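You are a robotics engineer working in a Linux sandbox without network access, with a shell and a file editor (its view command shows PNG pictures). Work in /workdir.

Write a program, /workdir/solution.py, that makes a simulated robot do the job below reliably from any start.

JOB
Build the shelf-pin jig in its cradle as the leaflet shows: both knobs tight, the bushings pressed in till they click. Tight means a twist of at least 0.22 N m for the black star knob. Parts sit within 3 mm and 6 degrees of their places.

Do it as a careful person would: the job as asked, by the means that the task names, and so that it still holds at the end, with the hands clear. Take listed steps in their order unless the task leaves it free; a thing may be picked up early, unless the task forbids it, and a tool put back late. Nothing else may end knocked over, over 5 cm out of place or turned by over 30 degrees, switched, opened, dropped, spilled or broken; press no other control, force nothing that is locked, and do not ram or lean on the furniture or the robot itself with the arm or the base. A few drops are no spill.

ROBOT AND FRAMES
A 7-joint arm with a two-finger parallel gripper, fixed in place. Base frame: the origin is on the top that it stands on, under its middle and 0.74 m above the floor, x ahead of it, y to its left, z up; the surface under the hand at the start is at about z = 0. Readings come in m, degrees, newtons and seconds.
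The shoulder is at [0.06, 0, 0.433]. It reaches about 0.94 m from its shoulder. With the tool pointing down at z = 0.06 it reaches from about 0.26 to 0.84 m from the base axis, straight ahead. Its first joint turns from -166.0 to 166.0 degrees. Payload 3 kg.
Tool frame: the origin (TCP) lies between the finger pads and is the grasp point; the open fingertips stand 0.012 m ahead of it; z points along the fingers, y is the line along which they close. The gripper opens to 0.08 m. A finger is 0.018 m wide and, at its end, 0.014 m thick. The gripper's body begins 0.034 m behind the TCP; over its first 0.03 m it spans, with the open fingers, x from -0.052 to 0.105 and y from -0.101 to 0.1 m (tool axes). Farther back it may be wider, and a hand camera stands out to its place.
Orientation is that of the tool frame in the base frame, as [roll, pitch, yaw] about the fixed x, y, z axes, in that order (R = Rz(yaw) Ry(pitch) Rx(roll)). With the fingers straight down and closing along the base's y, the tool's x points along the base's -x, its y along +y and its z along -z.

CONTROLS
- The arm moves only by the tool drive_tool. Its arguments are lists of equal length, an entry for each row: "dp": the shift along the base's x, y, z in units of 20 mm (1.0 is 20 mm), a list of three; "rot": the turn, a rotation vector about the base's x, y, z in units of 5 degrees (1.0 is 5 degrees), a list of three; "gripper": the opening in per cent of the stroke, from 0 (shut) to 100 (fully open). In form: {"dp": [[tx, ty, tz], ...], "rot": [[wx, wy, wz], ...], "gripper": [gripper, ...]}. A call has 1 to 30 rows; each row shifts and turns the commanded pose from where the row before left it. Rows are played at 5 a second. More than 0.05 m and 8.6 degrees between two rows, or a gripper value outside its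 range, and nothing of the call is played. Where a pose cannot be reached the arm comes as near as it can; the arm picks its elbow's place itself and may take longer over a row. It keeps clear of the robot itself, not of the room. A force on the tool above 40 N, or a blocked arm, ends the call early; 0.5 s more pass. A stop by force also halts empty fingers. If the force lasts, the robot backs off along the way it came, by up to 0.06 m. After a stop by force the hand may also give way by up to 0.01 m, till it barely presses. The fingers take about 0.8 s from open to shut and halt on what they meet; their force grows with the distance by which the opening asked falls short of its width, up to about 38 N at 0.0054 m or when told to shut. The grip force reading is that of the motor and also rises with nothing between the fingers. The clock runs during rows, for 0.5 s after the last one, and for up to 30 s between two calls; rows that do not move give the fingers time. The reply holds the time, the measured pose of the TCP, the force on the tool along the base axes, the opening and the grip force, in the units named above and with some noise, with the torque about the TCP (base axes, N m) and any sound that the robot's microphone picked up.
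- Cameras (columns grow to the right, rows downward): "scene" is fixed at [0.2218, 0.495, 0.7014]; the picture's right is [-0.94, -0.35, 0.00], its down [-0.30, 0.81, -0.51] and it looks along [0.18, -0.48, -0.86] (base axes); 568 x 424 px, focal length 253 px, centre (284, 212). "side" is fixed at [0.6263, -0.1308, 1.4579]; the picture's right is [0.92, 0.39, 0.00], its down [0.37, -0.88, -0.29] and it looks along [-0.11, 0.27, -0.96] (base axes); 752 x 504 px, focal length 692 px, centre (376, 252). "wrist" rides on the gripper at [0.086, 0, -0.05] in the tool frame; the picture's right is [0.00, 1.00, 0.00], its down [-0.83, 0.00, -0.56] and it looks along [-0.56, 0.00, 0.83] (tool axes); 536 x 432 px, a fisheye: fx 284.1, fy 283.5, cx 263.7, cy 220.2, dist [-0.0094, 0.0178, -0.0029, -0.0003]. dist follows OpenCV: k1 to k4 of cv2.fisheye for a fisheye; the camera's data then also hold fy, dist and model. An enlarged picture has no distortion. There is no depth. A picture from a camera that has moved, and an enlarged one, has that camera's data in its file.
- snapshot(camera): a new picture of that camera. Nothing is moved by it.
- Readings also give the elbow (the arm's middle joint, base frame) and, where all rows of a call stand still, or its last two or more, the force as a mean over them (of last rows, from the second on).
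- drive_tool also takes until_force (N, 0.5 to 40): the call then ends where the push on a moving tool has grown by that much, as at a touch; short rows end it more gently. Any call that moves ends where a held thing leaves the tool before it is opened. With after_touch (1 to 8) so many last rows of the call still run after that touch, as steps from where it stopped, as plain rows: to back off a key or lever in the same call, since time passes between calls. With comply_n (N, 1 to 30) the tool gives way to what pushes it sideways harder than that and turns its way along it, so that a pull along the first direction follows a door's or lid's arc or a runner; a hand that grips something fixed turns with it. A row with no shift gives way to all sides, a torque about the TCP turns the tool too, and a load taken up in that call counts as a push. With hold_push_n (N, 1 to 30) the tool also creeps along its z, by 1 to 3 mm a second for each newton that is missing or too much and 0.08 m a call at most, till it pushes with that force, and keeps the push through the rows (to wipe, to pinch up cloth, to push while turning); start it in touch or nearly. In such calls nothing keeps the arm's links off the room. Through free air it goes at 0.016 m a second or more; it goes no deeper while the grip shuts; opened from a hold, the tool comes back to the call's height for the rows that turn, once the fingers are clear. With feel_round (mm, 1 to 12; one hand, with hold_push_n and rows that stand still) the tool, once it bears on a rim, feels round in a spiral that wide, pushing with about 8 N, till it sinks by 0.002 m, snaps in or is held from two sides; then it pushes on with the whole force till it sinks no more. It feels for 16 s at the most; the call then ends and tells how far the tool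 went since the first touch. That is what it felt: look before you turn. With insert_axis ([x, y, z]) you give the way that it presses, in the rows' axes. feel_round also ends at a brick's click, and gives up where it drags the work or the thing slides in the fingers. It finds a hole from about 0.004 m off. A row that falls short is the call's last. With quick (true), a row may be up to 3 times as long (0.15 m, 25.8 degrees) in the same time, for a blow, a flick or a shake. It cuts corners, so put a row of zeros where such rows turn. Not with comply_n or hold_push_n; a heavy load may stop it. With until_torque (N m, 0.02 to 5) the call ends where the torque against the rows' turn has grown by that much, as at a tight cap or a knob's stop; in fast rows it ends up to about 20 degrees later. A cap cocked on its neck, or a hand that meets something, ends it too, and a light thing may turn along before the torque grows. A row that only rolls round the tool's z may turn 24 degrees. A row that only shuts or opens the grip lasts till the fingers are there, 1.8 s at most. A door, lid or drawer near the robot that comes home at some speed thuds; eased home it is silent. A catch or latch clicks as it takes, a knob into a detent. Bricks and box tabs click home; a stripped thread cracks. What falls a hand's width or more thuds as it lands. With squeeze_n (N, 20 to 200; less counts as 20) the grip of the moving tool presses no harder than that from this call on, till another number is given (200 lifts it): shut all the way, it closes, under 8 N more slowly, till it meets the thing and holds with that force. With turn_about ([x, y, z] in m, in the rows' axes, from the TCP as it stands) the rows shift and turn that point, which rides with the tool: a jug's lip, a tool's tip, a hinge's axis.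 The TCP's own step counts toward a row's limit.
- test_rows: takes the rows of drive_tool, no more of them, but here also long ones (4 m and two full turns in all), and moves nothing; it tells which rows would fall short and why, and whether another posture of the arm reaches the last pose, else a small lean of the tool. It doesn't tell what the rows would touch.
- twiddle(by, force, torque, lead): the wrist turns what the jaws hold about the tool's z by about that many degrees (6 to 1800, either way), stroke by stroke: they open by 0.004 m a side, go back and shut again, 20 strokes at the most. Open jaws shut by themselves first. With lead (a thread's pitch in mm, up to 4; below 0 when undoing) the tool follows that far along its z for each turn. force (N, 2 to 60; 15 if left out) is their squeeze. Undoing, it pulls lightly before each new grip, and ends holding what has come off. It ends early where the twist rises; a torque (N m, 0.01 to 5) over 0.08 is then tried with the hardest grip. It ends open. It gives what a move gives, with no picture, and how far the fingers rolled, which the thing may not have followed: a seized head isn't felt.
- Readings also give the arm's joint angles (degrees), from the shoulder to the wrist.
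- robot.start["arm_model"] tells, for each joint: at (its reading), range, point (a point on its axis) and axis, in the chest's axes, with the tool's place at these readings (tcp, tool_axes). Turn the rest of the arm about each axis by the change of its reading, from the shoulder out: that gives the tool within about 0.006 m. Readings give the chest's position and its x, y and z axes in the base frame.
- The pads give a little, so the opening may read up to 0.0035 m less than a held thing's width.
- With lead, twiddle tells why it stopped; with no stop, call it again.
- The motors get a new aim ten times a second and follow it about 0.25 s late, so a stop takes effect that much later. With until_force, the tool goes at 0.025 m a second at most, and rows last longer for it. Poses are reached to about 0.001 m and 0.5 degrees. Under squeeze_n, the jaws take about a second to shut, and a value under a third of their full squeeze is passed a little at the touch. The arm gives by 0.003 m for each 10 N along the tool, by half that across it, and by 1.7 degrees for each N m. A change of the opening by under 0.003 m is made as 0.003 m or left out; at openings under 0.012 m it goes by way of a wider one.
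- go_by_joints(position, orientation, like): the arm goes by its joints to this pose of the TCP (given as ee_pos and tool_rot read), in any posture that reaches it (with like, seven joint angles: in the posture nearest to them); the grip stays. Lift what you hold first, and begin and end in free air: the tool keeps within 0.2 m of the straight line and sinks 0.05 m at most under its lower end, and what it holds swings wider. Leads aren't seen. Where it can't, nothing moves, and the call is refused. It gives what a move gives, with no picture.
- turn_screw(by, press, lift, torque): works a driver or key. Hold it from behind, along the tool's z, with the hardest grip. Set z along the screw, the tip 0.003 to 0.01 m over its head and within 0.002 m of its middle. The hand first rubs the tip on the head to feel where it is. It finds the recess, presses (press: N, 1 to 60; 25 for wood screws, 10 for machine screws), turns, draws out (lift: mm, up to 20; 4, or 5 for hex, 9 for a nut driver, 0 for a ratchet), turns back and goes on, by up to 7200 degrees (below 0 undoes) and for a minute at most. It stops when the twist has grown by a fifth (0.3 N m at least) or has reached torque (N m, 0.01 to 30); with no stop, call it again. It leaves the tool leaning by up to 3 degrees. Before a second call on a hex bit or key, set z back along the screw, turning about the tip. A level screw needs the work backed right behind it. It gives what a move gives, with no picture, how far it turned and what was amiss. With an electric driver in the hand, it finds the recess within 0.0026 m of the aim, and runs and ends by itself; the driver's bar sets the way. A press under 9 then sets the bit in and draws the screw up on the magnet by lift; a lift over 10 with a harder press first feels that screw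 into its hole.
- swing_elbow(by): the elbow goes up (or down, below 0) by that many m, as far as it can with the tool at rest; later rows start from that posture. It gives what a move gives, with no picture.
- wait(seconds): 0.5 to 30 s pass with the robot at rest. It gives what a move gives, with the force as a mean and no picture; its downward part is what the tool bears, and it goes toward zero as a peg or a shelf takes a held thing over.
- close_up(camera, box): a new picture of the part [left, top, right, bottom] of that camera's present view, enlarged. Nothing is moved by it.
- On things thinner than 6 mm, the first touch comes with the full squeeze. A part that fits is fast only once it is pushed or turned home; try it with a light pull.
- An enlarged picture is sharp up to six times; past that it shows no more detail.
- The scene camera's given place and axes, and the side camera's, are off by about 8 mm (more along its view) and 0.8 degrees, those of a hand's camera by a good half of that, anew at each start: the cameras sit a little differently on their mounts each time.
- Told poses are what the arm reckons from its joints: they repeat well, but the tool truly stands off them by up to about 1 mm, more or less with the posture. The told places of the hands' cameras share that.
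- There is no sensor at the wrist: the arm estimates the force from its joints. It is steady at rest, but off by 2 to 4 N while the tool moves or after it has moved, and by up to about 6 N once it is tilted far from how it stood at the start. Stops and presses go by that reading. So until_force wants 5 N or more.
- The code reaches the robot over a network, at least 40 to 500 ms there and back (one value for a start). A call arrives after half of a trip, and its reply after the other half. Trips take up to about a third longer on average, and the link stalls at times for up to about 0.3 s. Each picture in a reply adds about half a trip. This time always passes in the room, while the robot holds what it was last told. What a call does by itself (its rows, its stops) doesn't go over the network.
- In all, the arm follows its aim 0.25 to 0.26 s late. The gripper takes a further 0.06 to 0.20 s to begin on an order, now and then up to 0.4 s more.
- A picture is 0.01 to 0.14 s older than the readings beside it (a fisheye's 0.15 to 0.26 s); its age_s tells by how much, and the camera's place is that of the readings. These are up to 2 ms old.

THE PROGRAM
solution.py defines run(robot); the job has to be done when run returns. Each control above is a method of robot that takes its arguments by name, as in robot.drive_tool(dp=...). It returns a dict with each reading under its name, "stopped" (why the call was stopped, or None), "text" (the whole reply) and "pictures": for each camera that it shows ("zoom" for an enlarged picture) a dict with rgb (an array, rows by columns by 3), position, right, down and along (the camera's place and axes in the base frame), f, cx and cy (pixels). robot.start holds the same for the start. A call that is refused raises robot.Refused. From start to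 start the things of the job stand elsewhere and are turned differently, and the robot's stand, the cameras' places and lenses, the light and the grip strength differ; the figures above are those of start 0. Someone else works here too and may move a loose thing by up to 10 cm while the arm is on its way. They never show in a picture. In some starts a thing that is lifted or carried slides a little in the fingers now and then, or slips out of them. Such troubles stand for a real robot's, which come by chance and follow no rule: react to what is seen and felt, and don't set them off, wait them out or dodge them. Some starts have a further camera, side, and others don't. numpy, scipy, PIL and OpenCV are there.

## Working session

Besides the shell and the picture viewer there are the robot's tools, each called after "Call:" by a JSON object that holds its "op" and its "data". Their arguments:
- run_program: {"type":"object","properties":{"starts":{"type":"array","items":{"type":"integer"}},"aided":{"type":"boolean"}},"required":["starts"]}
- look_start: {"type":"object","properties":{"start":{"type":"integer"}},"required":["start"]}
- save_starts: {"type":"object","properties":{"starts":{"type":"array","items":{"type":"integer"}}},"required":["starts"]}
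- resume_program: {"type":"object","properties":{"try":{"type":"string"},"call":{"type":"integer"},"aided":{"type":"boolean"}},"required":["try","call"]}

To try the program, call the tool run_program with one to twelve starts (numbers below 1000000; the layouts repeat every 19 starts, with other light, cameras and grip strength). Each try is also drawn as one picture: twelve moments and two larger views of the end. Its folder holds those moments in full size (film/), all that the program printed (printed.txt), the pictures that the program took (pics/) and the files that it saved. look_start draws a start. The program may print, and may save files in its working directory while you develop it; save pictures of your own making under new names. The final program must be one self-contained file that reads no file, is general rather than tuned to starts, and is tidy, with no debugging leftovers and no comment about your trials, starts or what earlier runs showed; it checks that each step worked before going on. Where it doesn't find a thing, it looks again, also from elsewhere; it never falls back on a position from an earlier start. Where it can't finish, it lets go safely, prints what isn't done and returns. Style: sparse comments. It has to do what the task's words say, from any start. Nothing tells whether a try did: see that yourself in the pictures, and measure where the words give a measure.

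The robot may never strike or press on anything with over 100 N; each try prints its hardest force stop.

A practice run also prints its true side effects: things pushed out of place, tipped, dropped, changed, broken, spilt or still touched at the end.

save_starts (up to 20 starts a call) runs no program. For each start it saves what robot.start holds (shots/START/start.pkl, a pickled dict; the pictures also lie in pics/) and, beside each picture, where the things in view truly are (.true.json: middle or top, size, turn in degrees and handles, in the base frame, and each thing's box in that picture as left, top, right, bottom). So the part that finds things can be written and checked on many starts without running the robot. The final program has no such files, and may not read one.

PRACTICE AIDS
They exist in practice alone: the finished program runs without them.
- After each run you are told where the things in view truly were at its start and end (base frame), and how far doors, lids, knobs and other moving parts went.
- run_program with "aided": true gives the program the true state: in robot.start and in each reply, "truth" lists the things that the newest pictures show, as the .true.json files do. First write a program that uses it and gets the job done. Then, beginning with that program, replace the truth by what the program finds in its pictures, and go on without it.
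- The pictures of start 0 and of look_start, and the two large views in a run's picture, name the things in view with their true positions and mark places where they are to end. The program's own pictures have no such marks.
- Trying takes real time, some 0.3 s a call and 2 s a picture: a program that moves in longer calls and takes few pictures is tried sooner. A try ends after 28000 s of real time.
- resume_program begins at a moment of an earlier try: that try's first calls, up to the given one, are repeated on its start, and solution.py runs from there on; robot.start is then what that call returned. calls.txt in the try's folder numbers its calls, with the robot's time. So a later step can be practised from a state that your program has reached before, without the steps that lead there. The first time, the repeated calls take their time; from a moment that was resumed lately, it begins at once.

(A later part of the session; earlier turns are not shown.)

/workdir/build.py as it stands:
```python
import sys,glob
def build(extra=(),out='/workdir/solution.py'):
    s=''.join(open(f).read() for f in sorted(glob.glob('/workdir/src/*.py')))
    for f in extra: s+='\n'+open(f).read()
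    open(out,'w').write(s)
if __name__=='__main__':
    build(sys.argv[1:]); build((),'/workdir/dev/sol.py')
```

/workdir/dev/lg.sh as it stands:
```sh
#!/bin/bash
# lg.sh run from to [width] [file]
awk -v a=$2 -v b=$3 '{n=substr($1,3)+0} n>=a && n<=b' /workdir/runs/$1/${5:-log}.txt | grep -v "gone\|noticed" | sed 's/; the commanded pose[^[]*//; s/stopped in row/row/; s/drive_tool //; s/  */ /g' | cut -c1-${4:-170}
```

```bash
cd /workdir; cat src/i_job.py
```

```text
# ---------------------------------------------------------------- the job

FENCE_SEAT = (0, 18.85, 25)
PLATE_SEAT = (0, -18, 19)
WASHER_HEIGHT, KNOB_HEIGHT, BUSHING_HEIGHT, PIN_HEIGHT, CLICK_TRAVEL = 28, 42, 7, 11, 2
THREAD_LENGTH, THREAD_PITCH = 8.5 * MM, 1.25 * MM
LOBE, KNOB_STROKE, KNOB_SWEEP = 72, 180, 216
TWIST_LIMIT, PRESS_FORCE = 0.6, 33
KNOB_GRASP = Pose(about(2, 90) @ about(0, 180), np.array([0, -1.2, 7]) * MM).inverse()


def knob_grasps(knob):
    return [knob.pose.turned(about(2, spin)) @ KNOB_GRASP.turned(about(2, side))
            for spin in range(0, 360, LOBE) for side in (0, 180)]


def sighted(shape, seat, views, above=0.0):
    """The pose of such a part that the views show in the seat, or up to so far above it; else None."""
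    if shape is PIN:  # On its red ring it has few edges, but it is red from the hole to its top.
        axis = seat(np.outer(np.arange(-5, 18), UP) * MM)
        red = [colours(view.sample(view.project(axis)[None]))["red"].mean() for view in views if view.shows(axis).all()]
        LOG("red", red)
        return seat if min(red, default=0) > 0.85 else None
    pose, score = best_of(
        fit(shape, seat @ level(0, 0, rise, spin), views, [3, 1.5, 1], [0.3, 0.3, 3, 0.5, 0.5, 6], view_slack=0.2 * MM)
        for spin in shape.spins for rise in np.arange(0, above + MM, 4 * MM))
    off = seat.local(pose.p)
    LOG("seen in", off / MM, pose.tilt, score)
    return pose if score > 0.45 and norm(off[:2]) < 2.5 * MM and -4 * MM < off[2] < above + 2.5 * MM else None


class Job:
    def __init__(self, robot):
        self.scene = Scene()
        self.arm = Arm(robot, self.scene)
        self.lookout = Lookout(self.arm)
        self.handler = Handler(self.arm, self.lookout)
        self.brought = False

    def steps(self):
        step = functools.partial
        steps = [("finding the parts", self.lookout.survey), ("fence", self.set_fence), ("guide plate", self.set_plate)]
        steps += [(f"washer {k}", step(self.set_washer, x)) for k, x in enumerate(FENCE.studs, 1)]
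        steps += [(f"knob {k}", step(self.set_knob, x)) for k, x in enumerate(FENCE.studs, 1)]
        for k, hole in enumerate(PLATE.bushing_holes, 1):
            steps += [(f"bushing {k}", step(self.set_bushing, hole)), (f"click {k}", step(self.press_bushing, hole))]
        return steps + [("index pin", self.set_pin)]

    def attempt(self, step, times=10):
        self.brought = False
        for self.handler.setbacks in range(times):
            try:
                self.look_for_dropped()
                if self.handler.setbacks in (2, 5, 8):
                    self.put_down()
                step()
                return True
            except (Trouble, self.arm.robot.Refused) as trouble:
                LOG("TROUBLE", trouble)
                print(f"Trouble: {trouble}.")
        return False

    def look_for_dropped(self):
        dropped, self.arm.dropped = self.arm.dropped, None
        if dropped:
            self.arm.grip(dropped.shape.width + 12 * MM)
            if isinstance(dropped.shape, Turned):
                self.lookout.inspect(dropped.pose.p)

    def build(self):
        steps = self.steps()
        while steps and self.attempt(steps[0][1]):
            LOG("DONE", steps[0][0])
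            steps.pop(0)
        if not self.attempt(self.put_down, 3):
            self.attempt(self.let_go, 1)
        self.attempt(self.stand_clear, 3)
        print("Not done: " + ", ".join(name for name, _ in steps) + "." if steps else "The jig is built.")

    def put_down(self):
        if self.arm.load:
            self.handler.park()

    def let_go(self):
        """Lowers the held part onto whatever is under it."""
        arm = self.arm
        for _ in range(20):
            if not arm.load or not arm.move(arm.pose.lifted(-0.03), 0.01, rest=0, until_force=7):
                break
        if arm.load:
            self.handler.release()

    def stand_clear(self):
        arm = self.arm
        arm.withdraw()
        joints = arm.overhead(arm.joints, 0.3)
        if joints is not None:
            arm.travel(forward(joints)[0], joints)

    def seat_on(self, base, x, y, z):
        return self.scene.all(base)[0].pose @ level(x * MM, y * MM, z * MM)

    def clear_cradle(self):
        """Takes away the small parts that the fence and the plate would meet or cover."""
        cradle, scene = self.lookout.cradle.pose, self.scene

        def in_the_way():
            return [thing for thing in scene.strays()
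                    if in_box(cradle.local(thing.balls[:, :3]), box_mm(-146, 146, -38, 38, 0, 99)).any()]

        for _ in range(8):
            if not in_the_way():
                return
            self.put_down()
            self.lookout.inspect(in_the_way()[0].pose.p)
            for thing in [thing for thing in in_the_way() if not thing.guesses][:1]:
                self.handler.take(thing)
                self.handler.park()
        raise Trouble("the cradle could not be cleared")

    def stroke_cost(self, tool):
        """How much a stroke of screwing from this pose would be hampered."""
        joints = self.arm.posture(tool)
        if joints is None:
            return 0
        swept = [placed(PALM, tool.turned(about(2, roll))) for roll in range(0, KNOB_SWEEP, 12)]
        return (max(0, joints[6] + KNOB_SWEEP + 10 - JOINT_HIGH[6]) / 4
                + max(0, 8 - self.scene.clearance(np.concatenate(swept)) / MM))

    def bring(self, seat, yaws, height):
        """Brings the held part over its seat; returns the seat, turned as the part will go in."""
        arm = self.arm
        tools = [seat @ level(0, 0, 9 * MM, yaw) @ arm.load.pose.inverse() for yaw in yaws]
        options = [(self.stroke_cost(tool) if arm.load.shape is KNOB else 0, tool) for tool in tools]
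        tool = self.handler.approach(options, hand(arm.width, arm.width + 8 * MM), height=height)
        self.brought = True
        LOG("bring", tool, arm.joints)
        return Pose((tool @ arm.load.pose).R, seat.p)

    def aim(self, pose, speed, **options):
        """Moves the held part to the pose."""
        return self.arm.move(pose @ self.arm.load.pose.inverse(), speed, **options)

    def check_ready(self):
        self.handler.check_hold()
        if not ready(self.arm.load):
            raise Trouble(f"the {self.arm.load.shape.name} has turned in the fingers")

    def lower(self, seat, entry):
        """Lets the held part down; where it lands on a rim, entry above its seat, it feels its way in."""
        arm, end = self.arm, seat.lifted(-1 * MM)
        fingers = placed(hand(arm.width, arm.width + 8 * MM), arm.load.pose.inverse())

        def stuck():
            return arm.carried()[0].pose.p[2] > max(seat.p[2] + entry - 4 * MM, end.p[2] + 2 * MM)

        while self.scene.clearance(placed(fingers, end)) < 2 * MM and end.p[2] < seat.p[2] + 8.5 * MM:
            end = end.lifted(0.5 * MM)
        self.aim(seat.lifted(entry + 4 * MM), 0.03)
        if self.aim(end.lifted(3 * MM), 0.01, rest=0, until_force=7):
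            self.aim(end, 0.004, until_force=7)
        for spiral in (3, 5):
            if stuck():
                arm.stay(2, hold_push_n=8, feel_round=spiral, insert_axis=[0, 0, -1])
                LOG("  felt", (arm.carried()[0].pose.p - seat.p) / MM)
        LOG("  lowered", (arm.carried()[0].pose.p - seat.p) / MM)
        if stuck():
            raise Trouble(f"the {arm.load.shape.name} did not go in")

    def set_bar(self, shape, seat, yaws, entry):
        self.handler.fetch(shape)
        turned = self.bring(seat, yaws, 0.06)
        self.aim(turned.lifted(entry + 25 * MM), 0.08)
        self.check_ready()
        self.lower(turned, entry)
        self.handler.release(14 * MM)
        thing, views = self.lookout.locate(shape)
        off = turned.inverse() @ thing.pose
        LOG("seated", off)
        if norm(off.p) > 3.5 * MM or off.tilt > 3 or min(angle(off.R[:, 0], heading(yaw)) for yaw in yaws) > 1.5:
            raise Trouble(f"the {shape.name} does not sit right")
        thing.pose = fit(shape, seat, views, [3, 1.5, 1], [2, 2, 0, 0, 0, 1], view_slack=0.3 * MM).pose
        LOG("  level", seat.inverse() @ thing.pose)
        thing.fitted = True

    def set_fence(self):
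        self.clear_cradle()
        self.set_bar(FENCE, self.seat_on(CRADLE, *FENCE_SEAT), (0, 180), 11 * MM)

    def set_plate(self):
        self.clear_cradle()
        self.set_bar(PLATE, self.seat_on(FENCE, *PLATE_SEAT), (0,), 27 * MM)

    def line_up(self, shape, base, seat, entry):
        """Holds such a part just over its seat on the base; returns the seat as seen from there."""
        arm, base = self.arm, self.scene.all(base)[0]
        self.handler.fetch(shape)
        seat = self.bring(seat, range(0, 360, 15), 0.065)
        mouth = seat.p + UP * (entry + shape.bounds[0, 2])
        arm.stay()
        views = [arm.close_up(mouth, 25 * MM)]
        self.aim(seat.lifted(entry + 16 * MM), 0.08, rest=2)
        views.append(arm.close_up(mouth, 25 * MM))
        self.check_ready()
        others = [thing for thing in self.scene.things if thing.fitted and thing is not base] + arm.carried()
        found = fit(base.shape, base.pose, views, [3, 1.5, 0.7], [2, 2, 0.3, 0, 0, 0], view_slack=0, behind=others)
        LOG("target", (found.pose.p - base.pose.p) / MM, found.score)
        return seat.moved(found.pose.p - base.pose.p)

    def confirm(self, shape, seat, above=0.0):
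        """Looks whether such a part is in the seat, from where the hand is, then from elsewhere; returns it."""
        arm = self.arm
        arm.withdraw()
        arm.stay()
        near = norm(arm.pose.p - seat.p) < 0.15 and arm.preview(arm.pose).shows(seat.p)
        pose = (near and sighted(shape, seat, [arm.close_up(seat.p, 32 * MM)], above)
                or sighted(shape, seat, self.lookout.inspect(seat.p), above))
        for thing in self.scene.strays():
            if pose and norm((thing.pose.p - pose.p)[:2]) < 10 * MM:
                self.scene.forget(thing)
        return pose and self.scene.add(shape, pose)

    def left_in(self, shape, seat, above=0.0):
        """The part that a setback has left in the seat, if any."""
        return self.brought and not self.arm.load and self.confirm(shape, seat, above)

    def set_small(self, shape, base, place, entry):
        seat = self.seat_on(base, *place)
        thing = self.left_in(shape, seat)
        if not thing:
            seat = self.line_up(shape, base, seat, entry)
            self.arm.clicks = 0
            self.lower(seat, entry)
            self.handler.release(8 * MM)
            thing = self.confirm(shape, seat)
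        if not thing:
            raise Trouble(f"the {shape.name} does not sit right")
        thing.fitted = True

    def set_washer(self, x):
        self.set_small(WASHER, FENCE, (x, 0, WASHER_HEIGHT), 15 * MM)

    def set_bushing(self, hole):
        self.set_small(BUSHING, PLATE, (*hole, BUSHING_HEIGHT), 10 * MM)

    def set_pin(self):
        self.set_small(PIN, PLATE, (*PLATE.pin_hole, PIN_HEIGHT), 13 * MM)

    def stroke(self, knob, tool, degrees, push=0.0):
        """Turns the gripped knob by one stroke and lets go; tells whether its twist stopped the arm."""
        arm, grasp = self.arm, knob.pose.inverse() @ tool

        def screwed(roll):
            return knob.pose @ level(0, 0, -roll / 360 * THREAD_PITCH, -roll)

        before = arm.twist
        arm.follow([screwed(roll).lifted(-push) @ grasp for roll in range(6, degrees + 1, 6)], until_torque=TWIST_LIMIT)
        roll, stalled = (tool.yaw - arm.pose.yaw + 10) % 360 - 10, "torque" in arm.stopped
        LOG("  stroke", roll, before, arm.twist, arm.width / MM, arm.joints[6], stalled)
        knob.pose = screwed(roll)
        arm.grip(KNOB.width + 12 * MM)
        return stalled

    def start_knob(self, seat):
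        """Sets a knob on the stud and turns it into the thread."""
        arm = self.arm
        seat = self.line_up(KNOB, FENCE, seat, THREAD_LENGTH)
        self.aim(seat.lifted(THREAD_LENGTH + 5 * MM), 0.03)
        self.aim(seat, 0.006, until_force=6)
        LOG("  landed", (arm.carried()[0].pose.p - seat.p) / MM)
        if arm.carried()[0].pose.p[2] > seat.p[2] + THREAD_LENGTH + 0.8 * MM:
            arm.stay(2, hold_push_n=6, feel_round=2, insert_axis=[0, 0, -1])
            LOG("  felt", (arm.carried()[0].pose.p - seat.p) / MM)
        knob, arm.load = self.scene.add(KNOB, Pose(seat.R, arm.carried()[0].pose.p)), None
        self.stroke(knob, arm.pose, KNOB_STROKE, 1.5 * MM)
        return self.confirm(KNOB, seat, THREAD_LENGTH)

    def screw_down(self, knob, seat):
        """Turns the knob stroke by stroke; tells whether it withstood the hardest grip twice running."""
        arm, firm = self.arm, 0
        arm.grip(KNOB.width + 12 * MM)
        options = [(self.stroke_cost(tool), tool) for tool in knob_grasps(knob)]
        tool = first = self.handler.approach(options, hand(arm.width), [knob])
        self.handler.close_in(tool)
        for _ in range(20):
            arm.grip(0)
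            if arm.width < 0.8 * KNOB.width:
                break
            stalled = self.stroke(knob, tool, LOBE // 2 if firm else KNOB_STROKE)
            knob.pose = knob.pose.lifted(max(0, seat.p[2] - knob.pose.p[2]))
            seen = sighted(KNOB, knob.pose, [arm.close_up(knob.pose.p, 28 * MM)], 2 * MM) or knob.pose
            lag = (seen.yaw - knob.pose.yaw + LOBE / 2) % LOBE - LOBE / 2
            LOG("  lag", lag, (knob.pose.p - seat.p)[2] / MM)
            knob.pose = knob.pose.turned(about(2, lag))
            firm = firm + 1 if stalled or abs(lag) > LOBE / 4 else 0
            if firm == 2:
                return True
            tool = min(knob_grasps(knob), key=lambda grasp: (first.yaw - grasp.yaw + 5) % 360)
            back = (tool.yaw - arm.pose.yaw + 60) % 360 - 60
            arm.follow([tool.turned(about(2, roll)) for roll in np.linspace(back, 0, int(abs(back) / 8) + 2)[1:]])
        arm.grip(KNOB.width + 12 * MM)
        return False

    def set_knob(self, x):
        seat = self.seat_on(FENCE, x, 0, KNOB_HEIGHT)
        knob = self.left_in(KNOB, seat, THREAD_LENGTH) or self.start_knob(seat)
        if not knob:
            raise Trouble("the knob did not catch on its stud")
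        knob.pose = level(*knob.pose.p, knob.pose.yaw)
        knob = self.screw_down(knob, seat) and self.confirm(KNOB, seat)
        if not knob:
            raise Trouble("the knob is not down and tight")
        knob.fitted = True

    def press_bushing(self, hole):
        """Presses the newest bushing home with the shut fingertips."""
        arm, bushing = self.arm, [thing for thing in self.scene.all(BUSHING) if thing.fitted][-1]
        home = self.seat_on(PLATE, *hole, BUSHING_HEIGHT - CLICK_TRAVEL).p[2]
        touch = np.r_[bushing.pose.p[:2], home + BUSHING.bounds[1, 2] + FINGER[:, 2].max()]
        arm.withdraw()
        arm.grip(0)
        yaws = bearing(-arm.pose.R[:, 0]) + np.arange(0, 360, 15)
        tool = self.handler.approach([(0, Pose(tool_axes(yaw), touch)) for yaw in yaws], hand(0), [bushing], 0.05)
        arm.move(tool.lifted(7 * MM), 0.06)
        arm.move(tool.lifted(-15 * MM), 0.005, until_force=PRESS_FORCE)
        proud = arm.pose.p[2] - touch[2]
        arm.withdraw()
        LOG("pressed", proud / MM, arm.clicks)
        if not (arm.clicks or self.handler.setbacks > 1 and proud < 1.5 * MM):
            raise Trouble("the bushing did not click")


def run(robot):
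    Job(robot).build()
```

```bash
cd /workdir; cat src/f_arm.py; cat src/b_arm_model.py
```

```text
# ---------------------------------------------------------------- moving

class Arm:
    """The robot's controls, and ways for it that keep clear of the scene."""

    def __init__(self, robot, scene):
        self.robot, self.scene = robot, scene
        self.load, self.dropped, self.clicks = None, None, 0
        self.read(robot.start)
        self.opening = self.width
        self.eye = Eye(robot.snapshot(camera="wrist")["pictures"]["wrist"], self.pose)

    def read(self, reply):
        axes = Rotation.from_euler("xyz", reply["tool_rot"], degrees=True).as_matrix()
        self.pose = Pose(axes, np.array(reply["ee_pos"], float))
        self.joints = np.array(reply["joint angles"], float)
        self.width, self.stopped = reply["gripper_width"], reply.get("stopped") or ""
        self.twist = reply["wrist_torque"][2]
        self.clicks += any(sound in line for line in reply.get("text", "").splitlines()
                           for sound in ("snap", "click") if line.startswith("heard"))
        if self.load and (self.width < EMPTY or "left the tool" in self.stopped):
            lost, self.load = self.carried()[0], None
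            self.dropped = self.scene.add(lost.shape, level(*lost.pose.p[:2], 15 * MM, lost.pose.yaw), [lost.shape] * 9)
            raise Trouble(f"the {lost.shape.name} slipped out of the fingers")

    def rows(self, way):
        legs = list(zip([self.pose, *way], way))
        return dict(dp=[((b.p - a.p) / 0.02).tolist() for a, b in legs],
                    rot=[(np.degrees(turn_of(b.R @ a.R.T)) / 5).tolist() for a, b in legs],
                    gripper=[min(100.0, float(100 * self.opening / STROKE))] * len(legs))

    def follow(self, way, **options):
        """Passes through the poses, five a second; tells whether nothing stopped it."""
        for first in range(0, len(way), 30):
            self.read(self.robot.drive_tool(**self.rows(way[first:first + 30]), **options))
            if self.stopped:
                return False
        return True

    def straight(self, goal, speed, rest=0):
        twist = np.degrees(norm(turn_of(goal.R @ self.pose.R.T)))
        count = int(np.clip(np.ceil(max(5 * norm(goal.p - self.pose.p) / speed, twist / 7)), 1, 30 - rest))
        return [between(self.pose, goal, min(1.0, (k + 1) / count)) for k in range(count + rest)]

    def move(self, goal, speed=0.12, rest=1, **options):
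        return self.follow(self.straight(goal, speed, rest), **options)

    def stay(self, rows=1, **options):
        self.move(self.pose, rest=rows - 1, **options)

    def can_follow(self, way):
        step = len(way) // 30 + 1
        return "fall short" not in self.robot.test_rows(**self.rows(way[(len(way) - 1) % step::step]))["text"]

    def grip(self, opening):
        self.opening = min(opening, STROKE)
        self.stay()

    def snapshot(self):
        picture = self.robot.snapshot(camera="wrist")["pictures"]["wrist"]
        return View(picture, self.eye, self.eye.note(picture, self.pose), self.width)

    def preview(self, tool):
        return View(self.eye.lens, self.eye, tool @ self.eye.told_mount, self.width)

    def close_up(self, points, margin):
        """An enlarged picture of the points and the margin round them."""
        lens = self.preview(self.pose)
        pixels = lens.project(np.reshape(points, (-1, 1, 3)) + margin * np.r_[lens.camera.R.T, -lens.camera.R.T])
        low, high = pixels.min((0, 1)), pixels.max((0, 1))
        size = np.array([lens.width, lens.height])
        half = np.clip((high - low) / 2, 30, size / 2)
        middle = np.clip((low + high) / 2, half, size - half)
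        box = [int(v) for v in np.r_[middle - half, middle + half]]
        picture = self.robot.close_up(camera="wrist", box=box)["pictures"]["zoom"]
        return View(picture, self.eye, self.eye.note(picture, self.pose), self.width)

    def body(self):
        """The hand and what it holds, in the tool's frame."""
        return np.r_[hand(self.width), self.load.balls] if self.load else hand(self.width)

    def carried(self):
        return [Thing(self.load.shape, self.pose @ self.load.pose)] if self.load else []

    def least_gap(self, body, way, ignore=()):
        """The clearance along straight legs through the given poses."""
        poses = [between(a, b, share) for a, b in zip(way, way[1:])
                 for share in np.linspace(0, 1, int(norm(b.p - a.p) / 0.012) + 2)]
        return min(self.scene.clearance(placed(body, pose), ignore, 10 * MM) for pose in poses)

    def withdraw(self):
        """Goes from among the things into free air."""
        body, start = self.body(), self.pose
        if self.scene.room(placed(body, start)) > 22 * MM:
            return
        ways = [(k + height * 10, [start, start.moved(back * 0.04), start.moved(back * 0.04).lifted(height)])
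                for k, back in enumerate((UP, -start.axis) if self.load else (-start.axis, UP))
                for height in (0.03, 0.07, 0.12)]
        for rise, reach, way in itertools.product((0.03, 0.015), (0.04, 0.08, 0.13), heading(np.arange(0, 360, 45))):
            aside = start.lifted(rise).moved(way * reach)
            ways.append((3 + 10 * reach - 30 * rise, [start, start.lifted(rise), aside, aside.lifted(0.12)]))

        def surcharge(way):
            if self.posture(way[-1]) is None:
                return None
            gap = self.least_gap(body, [between(*way[:2], 0.3), *way[1:]])
            return max(0, 6 - gap / MM) + max(0, 38 - self.scene.room(placed(body, way[-1])) / MM) / 5

        way = next(cheapest(ways, surcharge), ways[0][1])
        for before, pose in zip(way, way[1:]):
            if not self.move(pose, 0.06 if before is start else 0.12, rest=0):
                raise Trouble("the hand is caught")

    def links_room(self, joints):
        links = forward(joints)[1]
        from_pole = norm(links[:, :2] / MM - POLE[:2]) - links[:, 3] / MM - POLE[2]
        return min(self.scene.room(links[:4], [self.scene.stand]), self.scene.room(links[4:]),
                   from_pole.min() * MM - 10 * MM, links[:, 0].min() + 0.22)

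    def posture(self, tool, near=None, pull=0.003):
        """The easiest joint angles that reach the pose with the links clear, or None."""
        options = postures(tool)
        cost = strain(options) + pull * norm(options - (self.joints if near is None else near))
        for joints in options[np.argsort(cost)][:60:3]:
            if self.links_room(joints) > 5 * MM:
                return joints
        return None

    def posture_along(self, way):
        """Joint angles for the way's first pose from which the arm gets through all of it, or None."""
        options = postures(way[0], 12)
        for first in options[np.argsort(strain(options))][:8]:
            joints = first
            for tool in way:
                before, joints = joints, self.posture(tool, joints, 0.3)
                if joints is None or abs(joints - before).max() > 35:
                    break
            else:
                return first
        return None

    def route(self, goal):
        """Joint angles to pass through on a clear way to the goal's, or None."""
        body = self.body()

        def room(joints):
            return min(self.scene.room(placed(body, forward(joints)[0])), self.links_room(joints) + 15 * MM)

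        def clear(a, b):
            least = min(room(a), room(b))
            need = min(25 * MM, least - 0.3 * abs(least)) - 0.5 * MM
            steps = np.linspace(a, b, int(abs(b - a).sum() / 7) + 3)[1:-1]
            return all(room(joints) >= need for joints in (*steps[2::4], *steps))

        def vias(joints):
            for reach, height in itertools.product((0.62, 0.5), (0.14, 0.2, 0.3, 0.42, 0.55)):
                via = self.overhead(joints, height, reach)
                yield via if via is not None and room(via) > 30 * MM and clear(joints, via) else None

        if clear(self.joints, goal):
            return [goal]
        ends = [self.joints], [goal]
        for pair in zip(vias(self.joints), vias(goal)):
            for side, via in enumerate(pair):
                for other in () if via is None else ends[1 - side]:
                    if clear(via, other):
                        way = [other, via] if side else [via, other]
                        return [stop for stop in way if stop is not self.joints and stop is not goal] + [goal]
                ends[side].extend([via] * (via is not None))
        return None

    def overhead(self, joints, height, reach=0.62):
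        """A posture near the given one with the hand at that height, out in the open."""
        tool = forward(joints)[0]
        out = (tool.p - SHOULDER) * [1, 1, 0]
        place = SHOULDER * [1, 1, 0] + unit(out) * np.clip(norm(out), 0.82 - reach + height / 2, reach) + UP * height
        return self.posture(Pose(swing(tool.axis, -UP) @ tool.R, place), joints, 0.1)

    def go_by_joints(self, tool, like):
        """One leg of a way, by rows if the robot won't go by its joints; tells whether it went."""
        angles = Rotation.from_matrix(tool.R).as_euler("xyz", degrees=True)
        try:
            self.read(self.robot.go_by_joints(position=tool.p.tolist(), orientation=angles.tolist(), like=like.tolist()))
        except self.robot.Refused:
            steps = np.linspace(self.joints, like, int(abs(like - self.joints) @ [2, 2, 2, 2, 1, 1, 1] / 6) + 3)
            way = [forward(joints)[0] for joints in steps[1:-1]] + [tool]
            if not self.can_follow(way):
                return False
            self.follow(way)
        return True

    def travel(self, tool, joints=None):
        """Goes to the pose through free air; tells whether it could."""
        self.withdraw()
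        joints = self.posture(tool) if joints is None else joints
        way = None if joints is None else self.route(joints)
        for stop in way or ():
            legs = int(abs(stop - self.joints)[:6].max() / 55) + 1
            for like in np.linspace(self.joints, stop, legs + 1)[1:]:
                before = self.pose
                if not self.go_by_joints(tool if np.allclose(like, joints) else forward(like)[0], like):
                    return False
                if self.stopped:
                    self.stay(4)
                    self.back_off(before)
        return bool(way)

    def back_off(self, before):
        """After a bump: goes back a little and keeps out of that place."""
        bump = self.pose
        self.move(between(bump, before, min(1.0, 0.08 / (norm(before.p - bump.p) + 1e-6))), 0.05)
        self.scene.add(Board("bump", 60, 60, 100), level(*(bump.p + unit(bump.p - before.p) * 0.1)))
        raise Trouble("the arm met something on its way")

    def look_at(self, point, distance, yaws=range(0, 360, 30), slants=(0, 15, 30, 45), ignore=()):
        """Brings the camera to that distance from the point, with a free sight of it."""
        mount, body, options = self.eye.mount, self.body(), []
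        sight = mount.R @ unit([0, -0.1, 1])
        for yaw, slant in itertools.product(yaws, slants):
            axes = tool_axes(yaw, angle(sight, UP) - slant)
            tool = Pose(axes, point - axes @ (mount.p + sight * distance))
            joints = self.posture(tool) if self.scene.room(placed(body, tool)) > 25 * MM else None
            if joints is not None:
                cost = strain(joints) + abs(joints - self.joints).max() / 60 + abs(slant - slants[0]) / 8
                options.append((cost, tool, joints))
        around = point + 25 * MM * heading(np.arange(0, 360, 90))
        ignore = [*ignore, *(thing for thing in self.scene.things if thing.shape.bounds[1, 2] < 45 * MM)]
        for _, tool, joints in sorted(options, key=lambda option: option[0]):
            if not self.scene.hides(tool(mount.p), around, ignore).any() and self.travel(tool, joints):
                self.stay()
                return True
        return False


# ---------------------------------------------------------------- the arm's build

SHOULDER = np.array([0.06, 0.0, 0.433])
UPPER_ARM, FOREARM, CRANK, WRIST_CRANK, HAND_LENGTH = 0.316, 0.384, 0.0825, 0.088, 0.207
JOINT_LOW = np.array([-164.0, -101, -164, 32, -164, -33, -209])
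JOINT_HIGH = np.array([164.0, 101, 164, 174, 164, 179, 119])
STROKE, EMPTY, REACH = 80 * MM, 3 * MM, 1.0
STAND = box_mm(-197, 152, -127, 222, 70, 101)
POLE = (-160, 180, 40)


def forward(joints):
    """The tool's pose, and balls (x, y, z, radius) round the links: four to the elbow, five beyond."""
    upper = about(2, joints[0]) @ about(1, joints[1]) @ about(2, joints[2])
    elbow = Pose(upper @ about(1, joints[3]), SHOULDER + upper @ [CRANK, 0, UPPER_ARM])
    wrist = Pose(elbow.R @ about(2, joints[4]), elbow([-CRANK, 0, FOREARM]))
    head = wrist.R @ about(1, joints[5])
    tool = Pose(head @ about(2, joints[6]), wrist.p + head @ [-WRIST_CRANK, 0, HAND_LENGTH])
    centres = np.r_[[SHOULDER + upper[:, 2] * 0.2], elbow([[0, 0.05, 0], [0, -0.05, 0], [-CRANK, 0, 0.08]]),
                    wrist([[0, 0, -0.22], [0, 0.04, -0.15], [0, 0.07, -0.08], [0, 0.07, 0], [0, 0.01, 0]])]
    return tool, np.c_[centres, np.full(len(centres), 0.07)]


def postures(tool, step=3.0):
    """Every set of joint angles that reaches the pose, over a sweep of the last joint."""
    q7 = np.arange(JOINT_LOW[6] + 1, JOINT_HIGH[6], step)
    head = tool.R @ about(2, -q7)
    span = SHOULDER - (tool.p - tool.axis * HAND_LENGTH + head[:, :, 0] * WRIST_CRANK)
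    a, b = np.hypot(UPPER_ARM, CRANK), np.hypot(FOREARM, CRANK)
    cos4 = (norm(span) ** 2 - a * a - b * b) / (2 * a * b)
    q4 = np.degrees(np.arccos(np.clip(cos4, -1, 1)) + np.arctan(CRANK / UPPER_ARM) + np.arctan(CRANK / FOREARM))
    from_forearm = about(1, -q4) @ [-CRANK, 0, -UPPER_ARM] - [-CRANK, 0, FOREARM]
    from_head = np.einsum("nij,ni->nj", head, span)
    sin5 = -from_head[:, 1] / from_forearm[:, 0]
    ok = (abs(cos4) < 1) & (abs(sin5) < 1)
    q4, q7, head, u, v, sin5 = (x[ok] for x in (q4, q7, head, from_forearm, from_head, sin5))
    found = []
    for q5 in np.degrees([np.arcsin(sin5), np.pi - np.arcsin(sin5)]):
        q6 = np.degrees(np.arctan2(u[:, 0] * np.cos(np.radians(q5)), u[:, 2]) - np.arctan2(v[:, 0], v[:, 2]))
        m = head @ about(1, -q6) @ about(2, -q5) @ about(1, -q4)
        for s in (1, -1):
            first = np.degrees([np.arctan2(s * m[:, 1, 2], s * m[:, 0, 2]), s * np.arccos(np.clip(m[:, 2, 2], -1, 1)),
                                np.arctan2(s * m[:, 2, 1], -s * m[:, 2, 0])])
            found.append(np.stack([*first, q4, q5, q6, q7], 1))
    middle = (JOINT_LOW + JOINT_HIGH) / 2
    joints = (np.concatenate(found) - middle + 180) % 360 - 180 + middle
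    return joints[joint_room(joints).min(1) > 3]


def joint_room(joints):
    return np.minimum(joints - JOINT_LOW, JOINT_HIGH - joints)


def strain(joints):
    """How awkward postures are: near a limit, or twisted."""
    limits = (np.maximum(0, 20 - joint_room(joints)) ** 2).sum(-1) / 60
    return limits + (joints[..., 2] / 60) ** 2 + (joints[..., 4] / 90) ** 2


def skin(box, spacing, radius=0.0):
    """Balls that cover a box's faces."""
    axes = [np.linspace(a, b, int(np.ceil((b - a) / (spacing * MM))) + 1) for a, b in box.T]
    points = np.array(list(itertools.product(*axes)))
    points = points[~in_box(points, box, -1e-6)]
    return np.c_[points, np.full(len(points), radius * MM)]


def placed(balls, pose):
    return np.c_[pose(balls[:, :3]), balls[:, 3]]


FINGER = np.r_[skin(box_mm(-9, 9, 0, 14, -8, 12), 5), skin(box_mm(-10, 10, 4, 21, -14, -14), 7),
               skin(box_mm(-11, 11, 0, 27, -30, -21), 11)]
PALM = np.r_[
    skin(box_mm(-19, 19, -101, 101, -100, -35), 13, 4),
    skin(box_mm(-52, -25, -16, 16, -78, -44), 11, 2),
    placed(skin(box_mm(-12, 12, -13, 13, -24, 0), 12, 3), Pose(about(1, -34), np.array([0.086, 0, -0.05]))),
    np.array([[0, 0, -130, 52], [0, 0, -180, 58], [0, 0, -230, 60], [0, -60, -130, 36], [0, 80, -105, 22]]) * MM]


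def hand(*openings):
    fingers = [(FINGER + [0, opening / 2, 0, 0]) * [1, side, 1, 1] for opening in openings for side in (1, -1)]
    return np.concatenate([*fingers, PALM])
```

```bash
cd /workdir; dev/lg.sh 025_start13 835 900 220 | head -40; cat dev/t23.py; cat dev/util.py; grep -n "turn up\|gripped\|DONE" runs/025_start18/log.txt | head -14 | cut -c1-200
```

```text
[c835 1490s v187] test_rows would fall short: row 2 (row 2: the arm would meet the robot's body; short by 0.018 m and 0.0 degrees; no clear posture reaches the last pose from here; it does with the tool turned by [-10.0,
[c839 1494s v187] test_rows would fall short: row 2 (row 2: the arm would meet the robot's body; short by 0.02 m and 0.0 degrees; no clear posture reaches the last pose from here; it does with the tool turned by [-9.0, 1
[c843 1499s v187] test_rows would fall short: row 2 (row 2: the arm would meet the robot's body; short by 0.015 m and 0.0 degrees; no clear posture reaches the last pose from here; it does with the tool turned by [-11.0,
[c847 1505s v187] test_rows would fall short: row 2 (row 2: the arm would meet the robot's body; short by 0.019 m and 0.0 degrees; no clear posture reaches the last pose from here; it does with the tool turned by [-10.0,
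[c851 1510s v187] test_rows would fall short: row 2 (row 2: the arm would meet the robot's body; short by 0.02 m and 0.0 degrees; no clear posture reaches the last pose from here; it does with the tool turned by [-9.0, 1
[c855 1515s v187] test_rows would fall short: row 2 (row 2: the arm would meet the robot's body; short by 0.018 m and 0.0 degrees; no clear posture reaches the last pose from here; it does with the tool turned by [-11.0,
[c859 1520s v187] test_rows would fall short: row 2 (row 2: the arm would meet the robot's body; short by 0.018 m and 0.0 degrees; no clear posture reaches the last pose from here; it does with the tool turned by [-11.0,
[c860 1522s v187] TROUBLE there is no room for the hand
[c877 1550s v191] recognised bushing [177.83 49.34 11. ] yaw 118.65 tilt 0.1 score 0.77 [knob; bushing] 
[c882 1568s v191] test_rows would fall short: row 2 (row 2: the arm would meet the robot's body; short by 0.02 m and 0.0 degrees; no clear posture reaches the last pose from here; it does with the tool turned by [-11.0, 
[c886 1574s v191] test_rows would fall short: row 2 (row 2: the arm would meet the robot's body; short by 0.022 m and 0.0 degrees; no clear posture reaches the last pose from here; it does with the tool turned by [-11.0,
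[c890 1579s v191] test_rows would fall short: row 2 (row 2: the arm would meet the robot's body; short by 0.016 m and 0.0 degrees; no clear posture reaches the last pose from here; it does with the tool turned by [-12.0,
[c894 1584s v191] test_rows would fall short: row 2 (row 2: the arm would meet the robot's body; short by 0.017 m and 0.0 degrees; no clear posture reaches the last pose from here; it does with the tool turned by [-10.0,
[c898 1590s v191] test_rows would fall short: row 2 (row 2: the arm would meet the robot's body; short by 0.021 m and 0.0 degrees; no clear posture reaches the last pose from here; it does with the tool turned by [-11.0,
from util import *
import collections
def why(arm,t,grasps,opening,show=6):
    sc=arm.scene; body=hand(opening,t.shape.width); res=collections.Counter(); n=0
    for cost,tool in sorted(grasps,key=lambda g:g[0]):
        balls=placed(body,tool)
        if np.min(balls[:,2]-balls[:,3])<0.0008: res['table']+=1; continue
        if sc.clearance(balls,[t],2*MM)<0.8*MM:
            res[tuple(o.shape.name for o in sc.things if o is not t and sc.clearance(balls,[x for x in sc.things if x is not o],2*MM)<0.8*MM)]+=1; continue
        j=arm.posture(tool)
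        if j is None: res['posture',len(postures(tool))>0]+=1; continue
        h=tool.moved(-tool.axis*0.065); jh=arm.posture(h,j,1)
        if jh is None: res['hover']+=1; continue
        g=arm.least_gap(body,[h,tool],[t])
        res['gap' if g<0.8*MM else 'ok']+=1
        if g>=0.8*MM and n<show: n+=1; print(round(cost,1),ps(tool),round(g/MM,1),np.round(j),'route',arm.route(jh) is not None)
    print(res)
if __name__=='__main__':
    eye,(v,)=new_views('020_start19',[49]); arm=fake_arm(v,joints_at('020_start19',198)); t=arm.scene.all(PLATE)[0]
    why(arm,t,bar_grasps(t),0.074)
import sys,glob,pickle; sys.path[:0]=['/workdir','/workdir/dev']
import build; build.build((),'/workdir/dev/sol.py')
import sol
from sol import *
from mont import mont
np.set_printoptions(suppress=True,precision=2,linewidth=200)
def old_views(run,pat=None):
    L=pickle.load(open(glob.glob(f'/workdir/runs/{run}*')[0]+'/log.pkl','rb'))
    L=[p for p in L if abs(np.linalg.norm(p['position']-p['p'])-0.1)<0.02]
    eye=Eye(L[0],Pose(L[0]['R'],L[0]['p'])); V=[]
    for p in L:
        v=View(p,eye,eye.note(p,Pose(p['R'],p['p'])),p['gw']); v.tag=p['tag']; V.append(v)
    return eye,V
def draw(v,items,scale=1,im=None):
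    if im is None: im=cv2.resize(v.rgb[:,:,::-1],None,fx=scale,fy=scale,interpolation=cv2.INTER_CUBIC)
    for shape,pose in items:
        e=shape.visible(pose.local(v.camera.p)); P=pose(e.point); P=P[v.shows(P)]
        for u in (v.project(P)+0.5)*scale-0.5: cv2.circle(im,(int(u[0]*16),int(u[1]*16)),12,(0,255,0),-1,cv2.LINE_AA,4)
    cv2.putText(im,getattr(v,'tag',''),(5,20),0,0.6,(0,255,255),2)
    return im
def ps(p): return f"{np.round(p.p*1000,2)} yaw {p.yaw:.2f} tilt {p.tilt:.2f}"
import os
class OldEye(Eye):
    def __init__(s,d): s.told_mount=Pose(*d['mount']); s.error=d['error']; s.gain=d['gain']; s.lens=None
def rundir(run): return sorted(glob.glob(f'/workdir/runs/{run}*' if '_' not in run else f'/workdir/runs/{run}'))[0]
def new_views(run,idx=None):
    F=sorted(glob.glob(rundir(run)+'/v*.pkl')); eye=OldEye(pickle.load(open(F[-1],'rb'))); V=[]
    for k in (range(len(F)) if idx is None else idx):
        d=pickle.load(open(F[k],'rb')); d['rgb']=cv2.imdecode(d['rgb'],1)
        v=View(d,eye,Pose(*d['told']),d['opening']); v.tag=f"{k} {d['tag']}"; v.d=d; v.n=k; V.append(v)
    return eye,V
SH={s.name:s for s in vars(sol).values() if isinstance(s,Shape)}
def scene_of(v):
    sc=Scene()
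    for n,p,a in v.d['scene'][1:]:
        if n in SH: vars(sc.add(SH[n],Pose(*p))).update(dict(a,guesses=[SH[g] for g in a.get('guesses',())]))
        if n=='walls' and 'top' in v.d: sc.walls=sc.add(Walls(v.d['top']),Pose(*p))
    return sc
def fake_arm(v,joints):
    a=Arm.__new__(Arm); a.scene=scene_of(v); a.joints=np.array(joints,float); a.pose=forward(a.joints)[0]; a.width=v.opening; a.opening=v.d['asked']; a.eye=v.eye
    a.load=v.d['load'] and Thing(SH[v.d['load'][0]],Pose(*v.d['load'][1])); return a
def joints_at(run,call):
    import re
    L=[l for l in open(rundir(run)+'/moves.txt') if int(l[2:].split()[0])<=call]
    return np.array(eval(L[-1].split(' q ')[-1]))
_src=open('/workdir/dev/log.py').read(); exec(_src[_src.index('def _fmt'):_src.index('def LOG')])
sol.LOG=lambda *a: print(' '.join(map(_fmt,a)))
14:[c60 91s v21] DONE finding the parts
18:[c77 132s v26] gripped 33.3 [-0.07 -0.1  10.34] yaw -54.06 tilt 179.5
24:[c107 172s v33] gripped 21.9 [-59.52   0.12   7.05] yaw 179.92 tilt 179.8
32:[c130 196s v39] DONE fence
36:[c147 220s v44] gripped 57.9 [ 0.28 -0.39  7.5 ] yaw 179.73 tilt 179.9
42:[c181 271s v54] DONE upset plate
46:[c197 292s v59] gripped 57.9 [-0.4  -0.35  7.4 ] yaw 179.97 tilt 179.8
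54:[c220 317s v65] DONE guide plate
59:[c237 344s v70] gripped 21 [0.03 0.27 7.51] yaw -152.61 tilt 179.6
66:[c258 366s v75] DONE washer 1
70:[c274 387s v80] gripped 20.7 [-0.31 -0.44  8.03] yaw -98.56 tilt 178.9
77:[c297 412s v85] DONE washer 2
81:[c313 432s v90] gripped 33.3 [ 0.15  0.   10.64] yaw -126.27 tilt 179.8
132:[c409 657s v109] DONE knob 1
```

```bash
cd /workdir; cat dev/x_flip.py; dev/lg.sh 025_start18 130 200 200 | head -24; dev/lg.sh 025_start13 835 835 520; grep -c "fall short" runs/025_start13/log.txt; grep -h "fall short" runs/02[45]*/log.txt | cut -d' ' -f4-22 | sed 's/short by.*//' | sort | uniq -c; dev/lg.sh 025_start13 806 838 260 moves | grep go_by | head
```

```text
_SIG=[0.0559, -0.4946, 0.5437]

def _upset(j,shape):
    global rolling_ways, fallen
    h=j.handler; h.fetch(shape); f=fallen; fallen=lambda *a:True; h.park(); fallen=f; t=j.lookout.locate(shape)[0]; rw=rolling_ways
    def back(pose):
        for side in (0,180):
            p=level(*pose.p,pose.yaw+side)
            for w in rw((p@level(0,-24*MM,-2*MM)).turned(about(0,90))):
                hinge=p@level(0,-11*MM,-13*MM); extra=hinge.turned(about(0,-9))@hinge.inverse()
                yield [extra@x for x in w[::-1]][:-2]
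    rolling_ways=back
    try: LOG("upset",h.turn_up(t))
    finally: rolling_ways=rw
    j.lookout.locate(shape)
_js2=Job.steps
def _steps(j):
    s=_js2(j)
    if norm(np.array(j.arm.robot.start["pictures"]["scene"]["position"])-_SIG)<1e-3:
        s=s[:2]+[("upset plate",lambda:_upset(j,PLATE))]+s[2:]
    return s
Job.steps=_steps
[c130 196s v39] located fence [409.64 67.17 24.89] yaw 50.10 tilt 0.4 score 0.78
[c130 196s v39] seated [0.03 0.1 0.29] yaw 0.05 tilt 0.4
[c130 196s v39] level [-0.07 -0.27 0. ] yaw 0.02 tilt 0.0
[c130 196s v39] DONE fence
[c138 205s v43] located guide plate [ 171.41 -260.01 18.13] yaw -26.28 tilt 0.1 score 0.89
[c142 212s v43] grasp guide plate [ 171.41 -260.01 18.13] yaw -26.28 tilt 0.1 tool [ 171.4 -260.02 25.13] yaw 153.72 tilt 179.9 [ -26.2 27.1 -20.4 156.3 102.7 9.4 -121.1]
[c144 213s v44] last look [ 170.99 -260.02 18.3 ] yaw -26.33 tilt 0.1 score 0.87
[c147 220s v44] gripped 57.9 [ 0.28 -0.39 7.5 ] yaw 179.73 tilt 179.9
[c151 223s v45] in hand [ 0.34 -0.3 7.25] yaw -179.99 tilt 179.7 score 0.77 [ 0.01 0. -1. ] 57.9
[c156 246s v45] park [400. 380. 13.99] yaw 30.00 tilt 180.0 [400.15 380.43 6.74] yaw -150.01 tilt 0.3
[c172 263s v50] located guide plate [400.29 379.24 6.58] yaw -150.14 tilt 0.6 score 0.89
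[c173 265s v50] upset False
[c181 271s v54] located guide plate [400.45 379.07 6.45] yaw -150.17 tilt 0.7 score 0.90
[c181 271s v54] DONE upset plate
[c189 279s v58] located guide plate [400.67 379.06 6.61] yaw -150.16 tilt 0.6 score 0.89
[c192 284s v58] grasp guide plate [400.67 379.06 6.61] yaw -150.16 tilt 0.6 tool [400.62 379.12 13.61] yaw 29.84 tilt 179.4 [ 47.4 36. 0.4 130.4 -4.1 13.8 -158.2]
[c194 285s v59] last look [400.13 379.72 6.49] yaw -150.17 tilt 0.6 score 0.87
[c197 292s v59] gripped 57.9 [-0.4 -0.35 7.4 ] yaw 179.97 tilt 179.8
[c835 1490s v187] test_rows would fall short: row 2 (row 2: the arm would meet the robot's body; short by 0.018 m and 0.0 degrees; no clear posture reaches the last pose from here; it does with the tool turned by [-10.0, 9.0, 7.0] degrees about the base axes)
120
    120    test_rows would fall short: row 2 (row 2: the arm would meet the robot's body; short
[c806 1442s] go_by_joints [ 338.4 -111.5 199.9] F [-4.2 0.5 0.6] w 0 rot [179.9, -0.2, -59.9] T [-0.11, -0.47, 0.04] q [90.3, 50.9, -89.4, 166.6, 79.9, 51.8, -192.7]
[c807 1444s] go_by_joints [243.9 -73.6 189.8] F [-1.6 -0.3 0.1] w 0 rot [180.0, 23.3, -59.9] T [0.09, -0.12, 0.14] q [86.1, 78.2, -87.1, 171.1, 81.3, 99.1, -204.7]
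[c812 1458s] go_by_joints [ 338.6 -111.2 200.6] F [-3.4 1.3 1.1] w 32 rot [-179.9, -0.1, -59.8] T [-0.1, -0.27, 0.14] q [90.5, 50.4, -89.6, 166.7, 79.7, 51.5, -192.7]
[c813 1461s] go_by_joints [259.4 -58.7 108.2] F [-0.2 0. 0.2] w 32 rot [156.9, -13.2, -125.1] T [0.03, -0.08, 0.15] q [67.2, 38.1, -57.2, 163.7, 62.0, 44.3, -107.2]
[c814 1464s] go_by_joints [224.2 44. 72.7] F [-1.9 -0.6 -0.1] w 32 rot [179.9, -39.9, 173.8] T [0.15, -0.28, 0.13] q [47.3, 31.2, -25.9, 160.2, 48.3, 41.6, -24.1]
[c818 1469s] go_by_joints [224.1 43.8 74.2] F [0.6 1.4 0.6] w 32 rot [179.8, -40.0, 173.9] T [0.01, -0.16, 0.2] q [47.7, 30.9, -26.4, 160.3, 48.2, 41.9, -24.1]
[c822 1474s] go_by_joints [227. 51.7 70.8] F [-0.1 0.9 1.7] w 32 rot [-179.8, -39.9, -177.1] T [-0.01, -0.15, 0.22] q [49.7, 31.2, -24.3, 159.5, 42.4, 39.9, -23.1]
[c826 1479s] go_by_joints [223.1 58.8 72. ] F [1.2 1.4 1.4] w 32 rot [180.0, -39.9, -168.4] T [0.05, -0.01, 0.13] q [54.5, 31.0, -24.6, 160.0, 39.1, 38.7, -23.8]
[c830 1484s] go_by_joints [224.2 44.2 75.9] F [-1.9 1.7 1.8] w 32 rot [179.8, -39.9, 173.7] T [0.04, -0.34, 0.22] q [48.6, 30.7, -27.2, 160.5, 48.5, 42.2, -24.0]
[c834 1490s] go_by_joints [223.6 58.8 74.2] F [0. 1.4 1.2] w 32 rot [-179.8, -40.2, -168.3] T [-0.01, -0.22, 0.34] q [59.4, 31.9, -28.2, 159.7, 41.6, 40.8, -25.5]
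```

```bash
cd /workdir; ls runs/025_start13 | grep -v "^v[0-9]"; ls runs/025_start13/film; cat src/e_scene.py | sed -n 1,110p
```

```text
calls.txt
film
film.png
log.txt
moves.txt
pics
printed.txt
solution.py
00_0s.png
01_51s.png
02_143s.png
03_224s.png
04_352s.png
05_554s.png
06_857s.png
07_1061s.png
08_1307s.png
09_1618s.png
10_2210s.png
11_2477s.png
# ---------------------------------------------------------------- what stands where

class Stand(Shape):
    """The robot's own stand, camera pole and lowest links."""
    name = "stand"
    boxes = [STAND]
    cylinders = [(0, 0, 125, 0, 25), (0, 0, 105, 0, 70), (*POLE, 100, 900), (-10, 0, 100, 100, 230),
                 (60, 0, 80, 100, 330), (60, 0, 125, 330, 500)]
    marks = [np.r_[circle(128, 0, ANY).point, circle(128, 25, ANY).point]]


class Walls(Shape):
    """Whatever may stand behind the table, at its ends, or well in front of it."""
    name, marks = "walls", ()

    def __init__(self, top):
        self.top = top[:, :2]
        self.bounds = np.array([[-9.0] * 3, [9.0] * 3])

    def distance(self, points):
        return np.minimum(points[..., :2] - self.top[0] + [0, 0.3], self.top[1] - points[..., :2]).min(-1)

    def contains(self, points, margin=0.0):
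        return self.distance(points) < margin


class Thing:
    """guesses lists what a thing that was only glimpsed looked like each time."""

    def __init__(self, shape, pose, guesses=()):
        self.shape, self.pose, self.guesses = shape, pose, guesses
        self.fitted = False

    @property
    def balls(self):
        return placed(self.shape.balls, self.pose)

    def chance(self, shape):
        """How likely it is to be such a part."""
        if self.guesses and {shape, self.shape} <= {WASHER, BUSHING, KNOB}:
            return (self.guesses.count(shape) + 0.1) / (len(self.guesses) + 2)
        return float(self.shape is shape)


class Scene:
    def __init__(self):
        self.stand, self.walls = Thing(Stand(), level(0, 0, 0)), None
        self.things = [self.stand]

    def add(self, shape, pose, guesses=()):
        self.things.append(Thing(shape, pose, guesses))
        return self.things[-1]

    def forget(self, thing):
        self.things = [other for other in self.things if other is not thing]

    def all(self, shape):
        return [thing for thing in self.things if thing.shape is shape]

    def strays(self):
        """The small parts that are not built in yet."""
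        return [thing for thing in self.things if isinstance(thing.shape, Turned) and not thing.fitted]

    def on_table(self, points, margin=0.0):
        return in_box(self.walls.pose.local(points)[..., :2], self.walls.shape.top, -margin)

    def on_plate(self, thing):
        return any(PLATE.contains(plate.pose.local(thing.pose.p) * [1, 1, 0.2], 5 * MM) for plate in self.all(PLATE))

    def clearance(self, balls, ignore=(), most=40 * MM):
        """The least gap between the balls and the things."""
        gap = most
        for thing in self.things:
            if thing not in ignore:
                local = thing.pose.local(balls[:, :3])
                near = in_box(local, thing.shape.bounds, balls[:, 3:] + max(gap, 0))
                if near.any():
                    gap = min(gap, np.min(thing.shape.distance(local[near]) - balls[near, 3]))
        return gap

    def room(self, balls, ignore=(), most=40 * MM):
        """The least gap to the things or the table."""
        return min(self.clearance(balls, ignore, most), np.min(balls[:, 2] - balls[:, 3]))

    def hides(self, camera, points, ignore=()):
        """Which points have a thing between them and the camera."""
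        hidden = np.zeros(len(points), bool)
        sight = points + np.geomspace(0.01, 1, 40)[:, None, None] * (camera - points)
        for thing in self.things:
            if thing not in ignore:
                hidden |= thing.shape.contains(thing.pose.local(sight)).any(0)
        return hidden

    def shows(self, view, points):
        shown = view.shows(points, 3 * MM)
        for leaflet in self.all(LEAFLET):
            shown &= ~LEAFLET.covers(leaflet.pose.local(points), leaflet.pose.local(view.camera.p))
        return shown


class Chart:
    """The table from above, put together from views."""
    CELL = 4 * MM

    def __init__(self, scene, views, centre, z, half=0.66):
        steps = np.arange(-half, half, self.CELL)
        self.scene, self.views = scene, views
        self.points = np.stack(np.broadcast_arrays(centre[0] + steps, centre[1] + steps[:, None], z), -1)
        sums, weights = {}, 1e-3
        for view in views:
```

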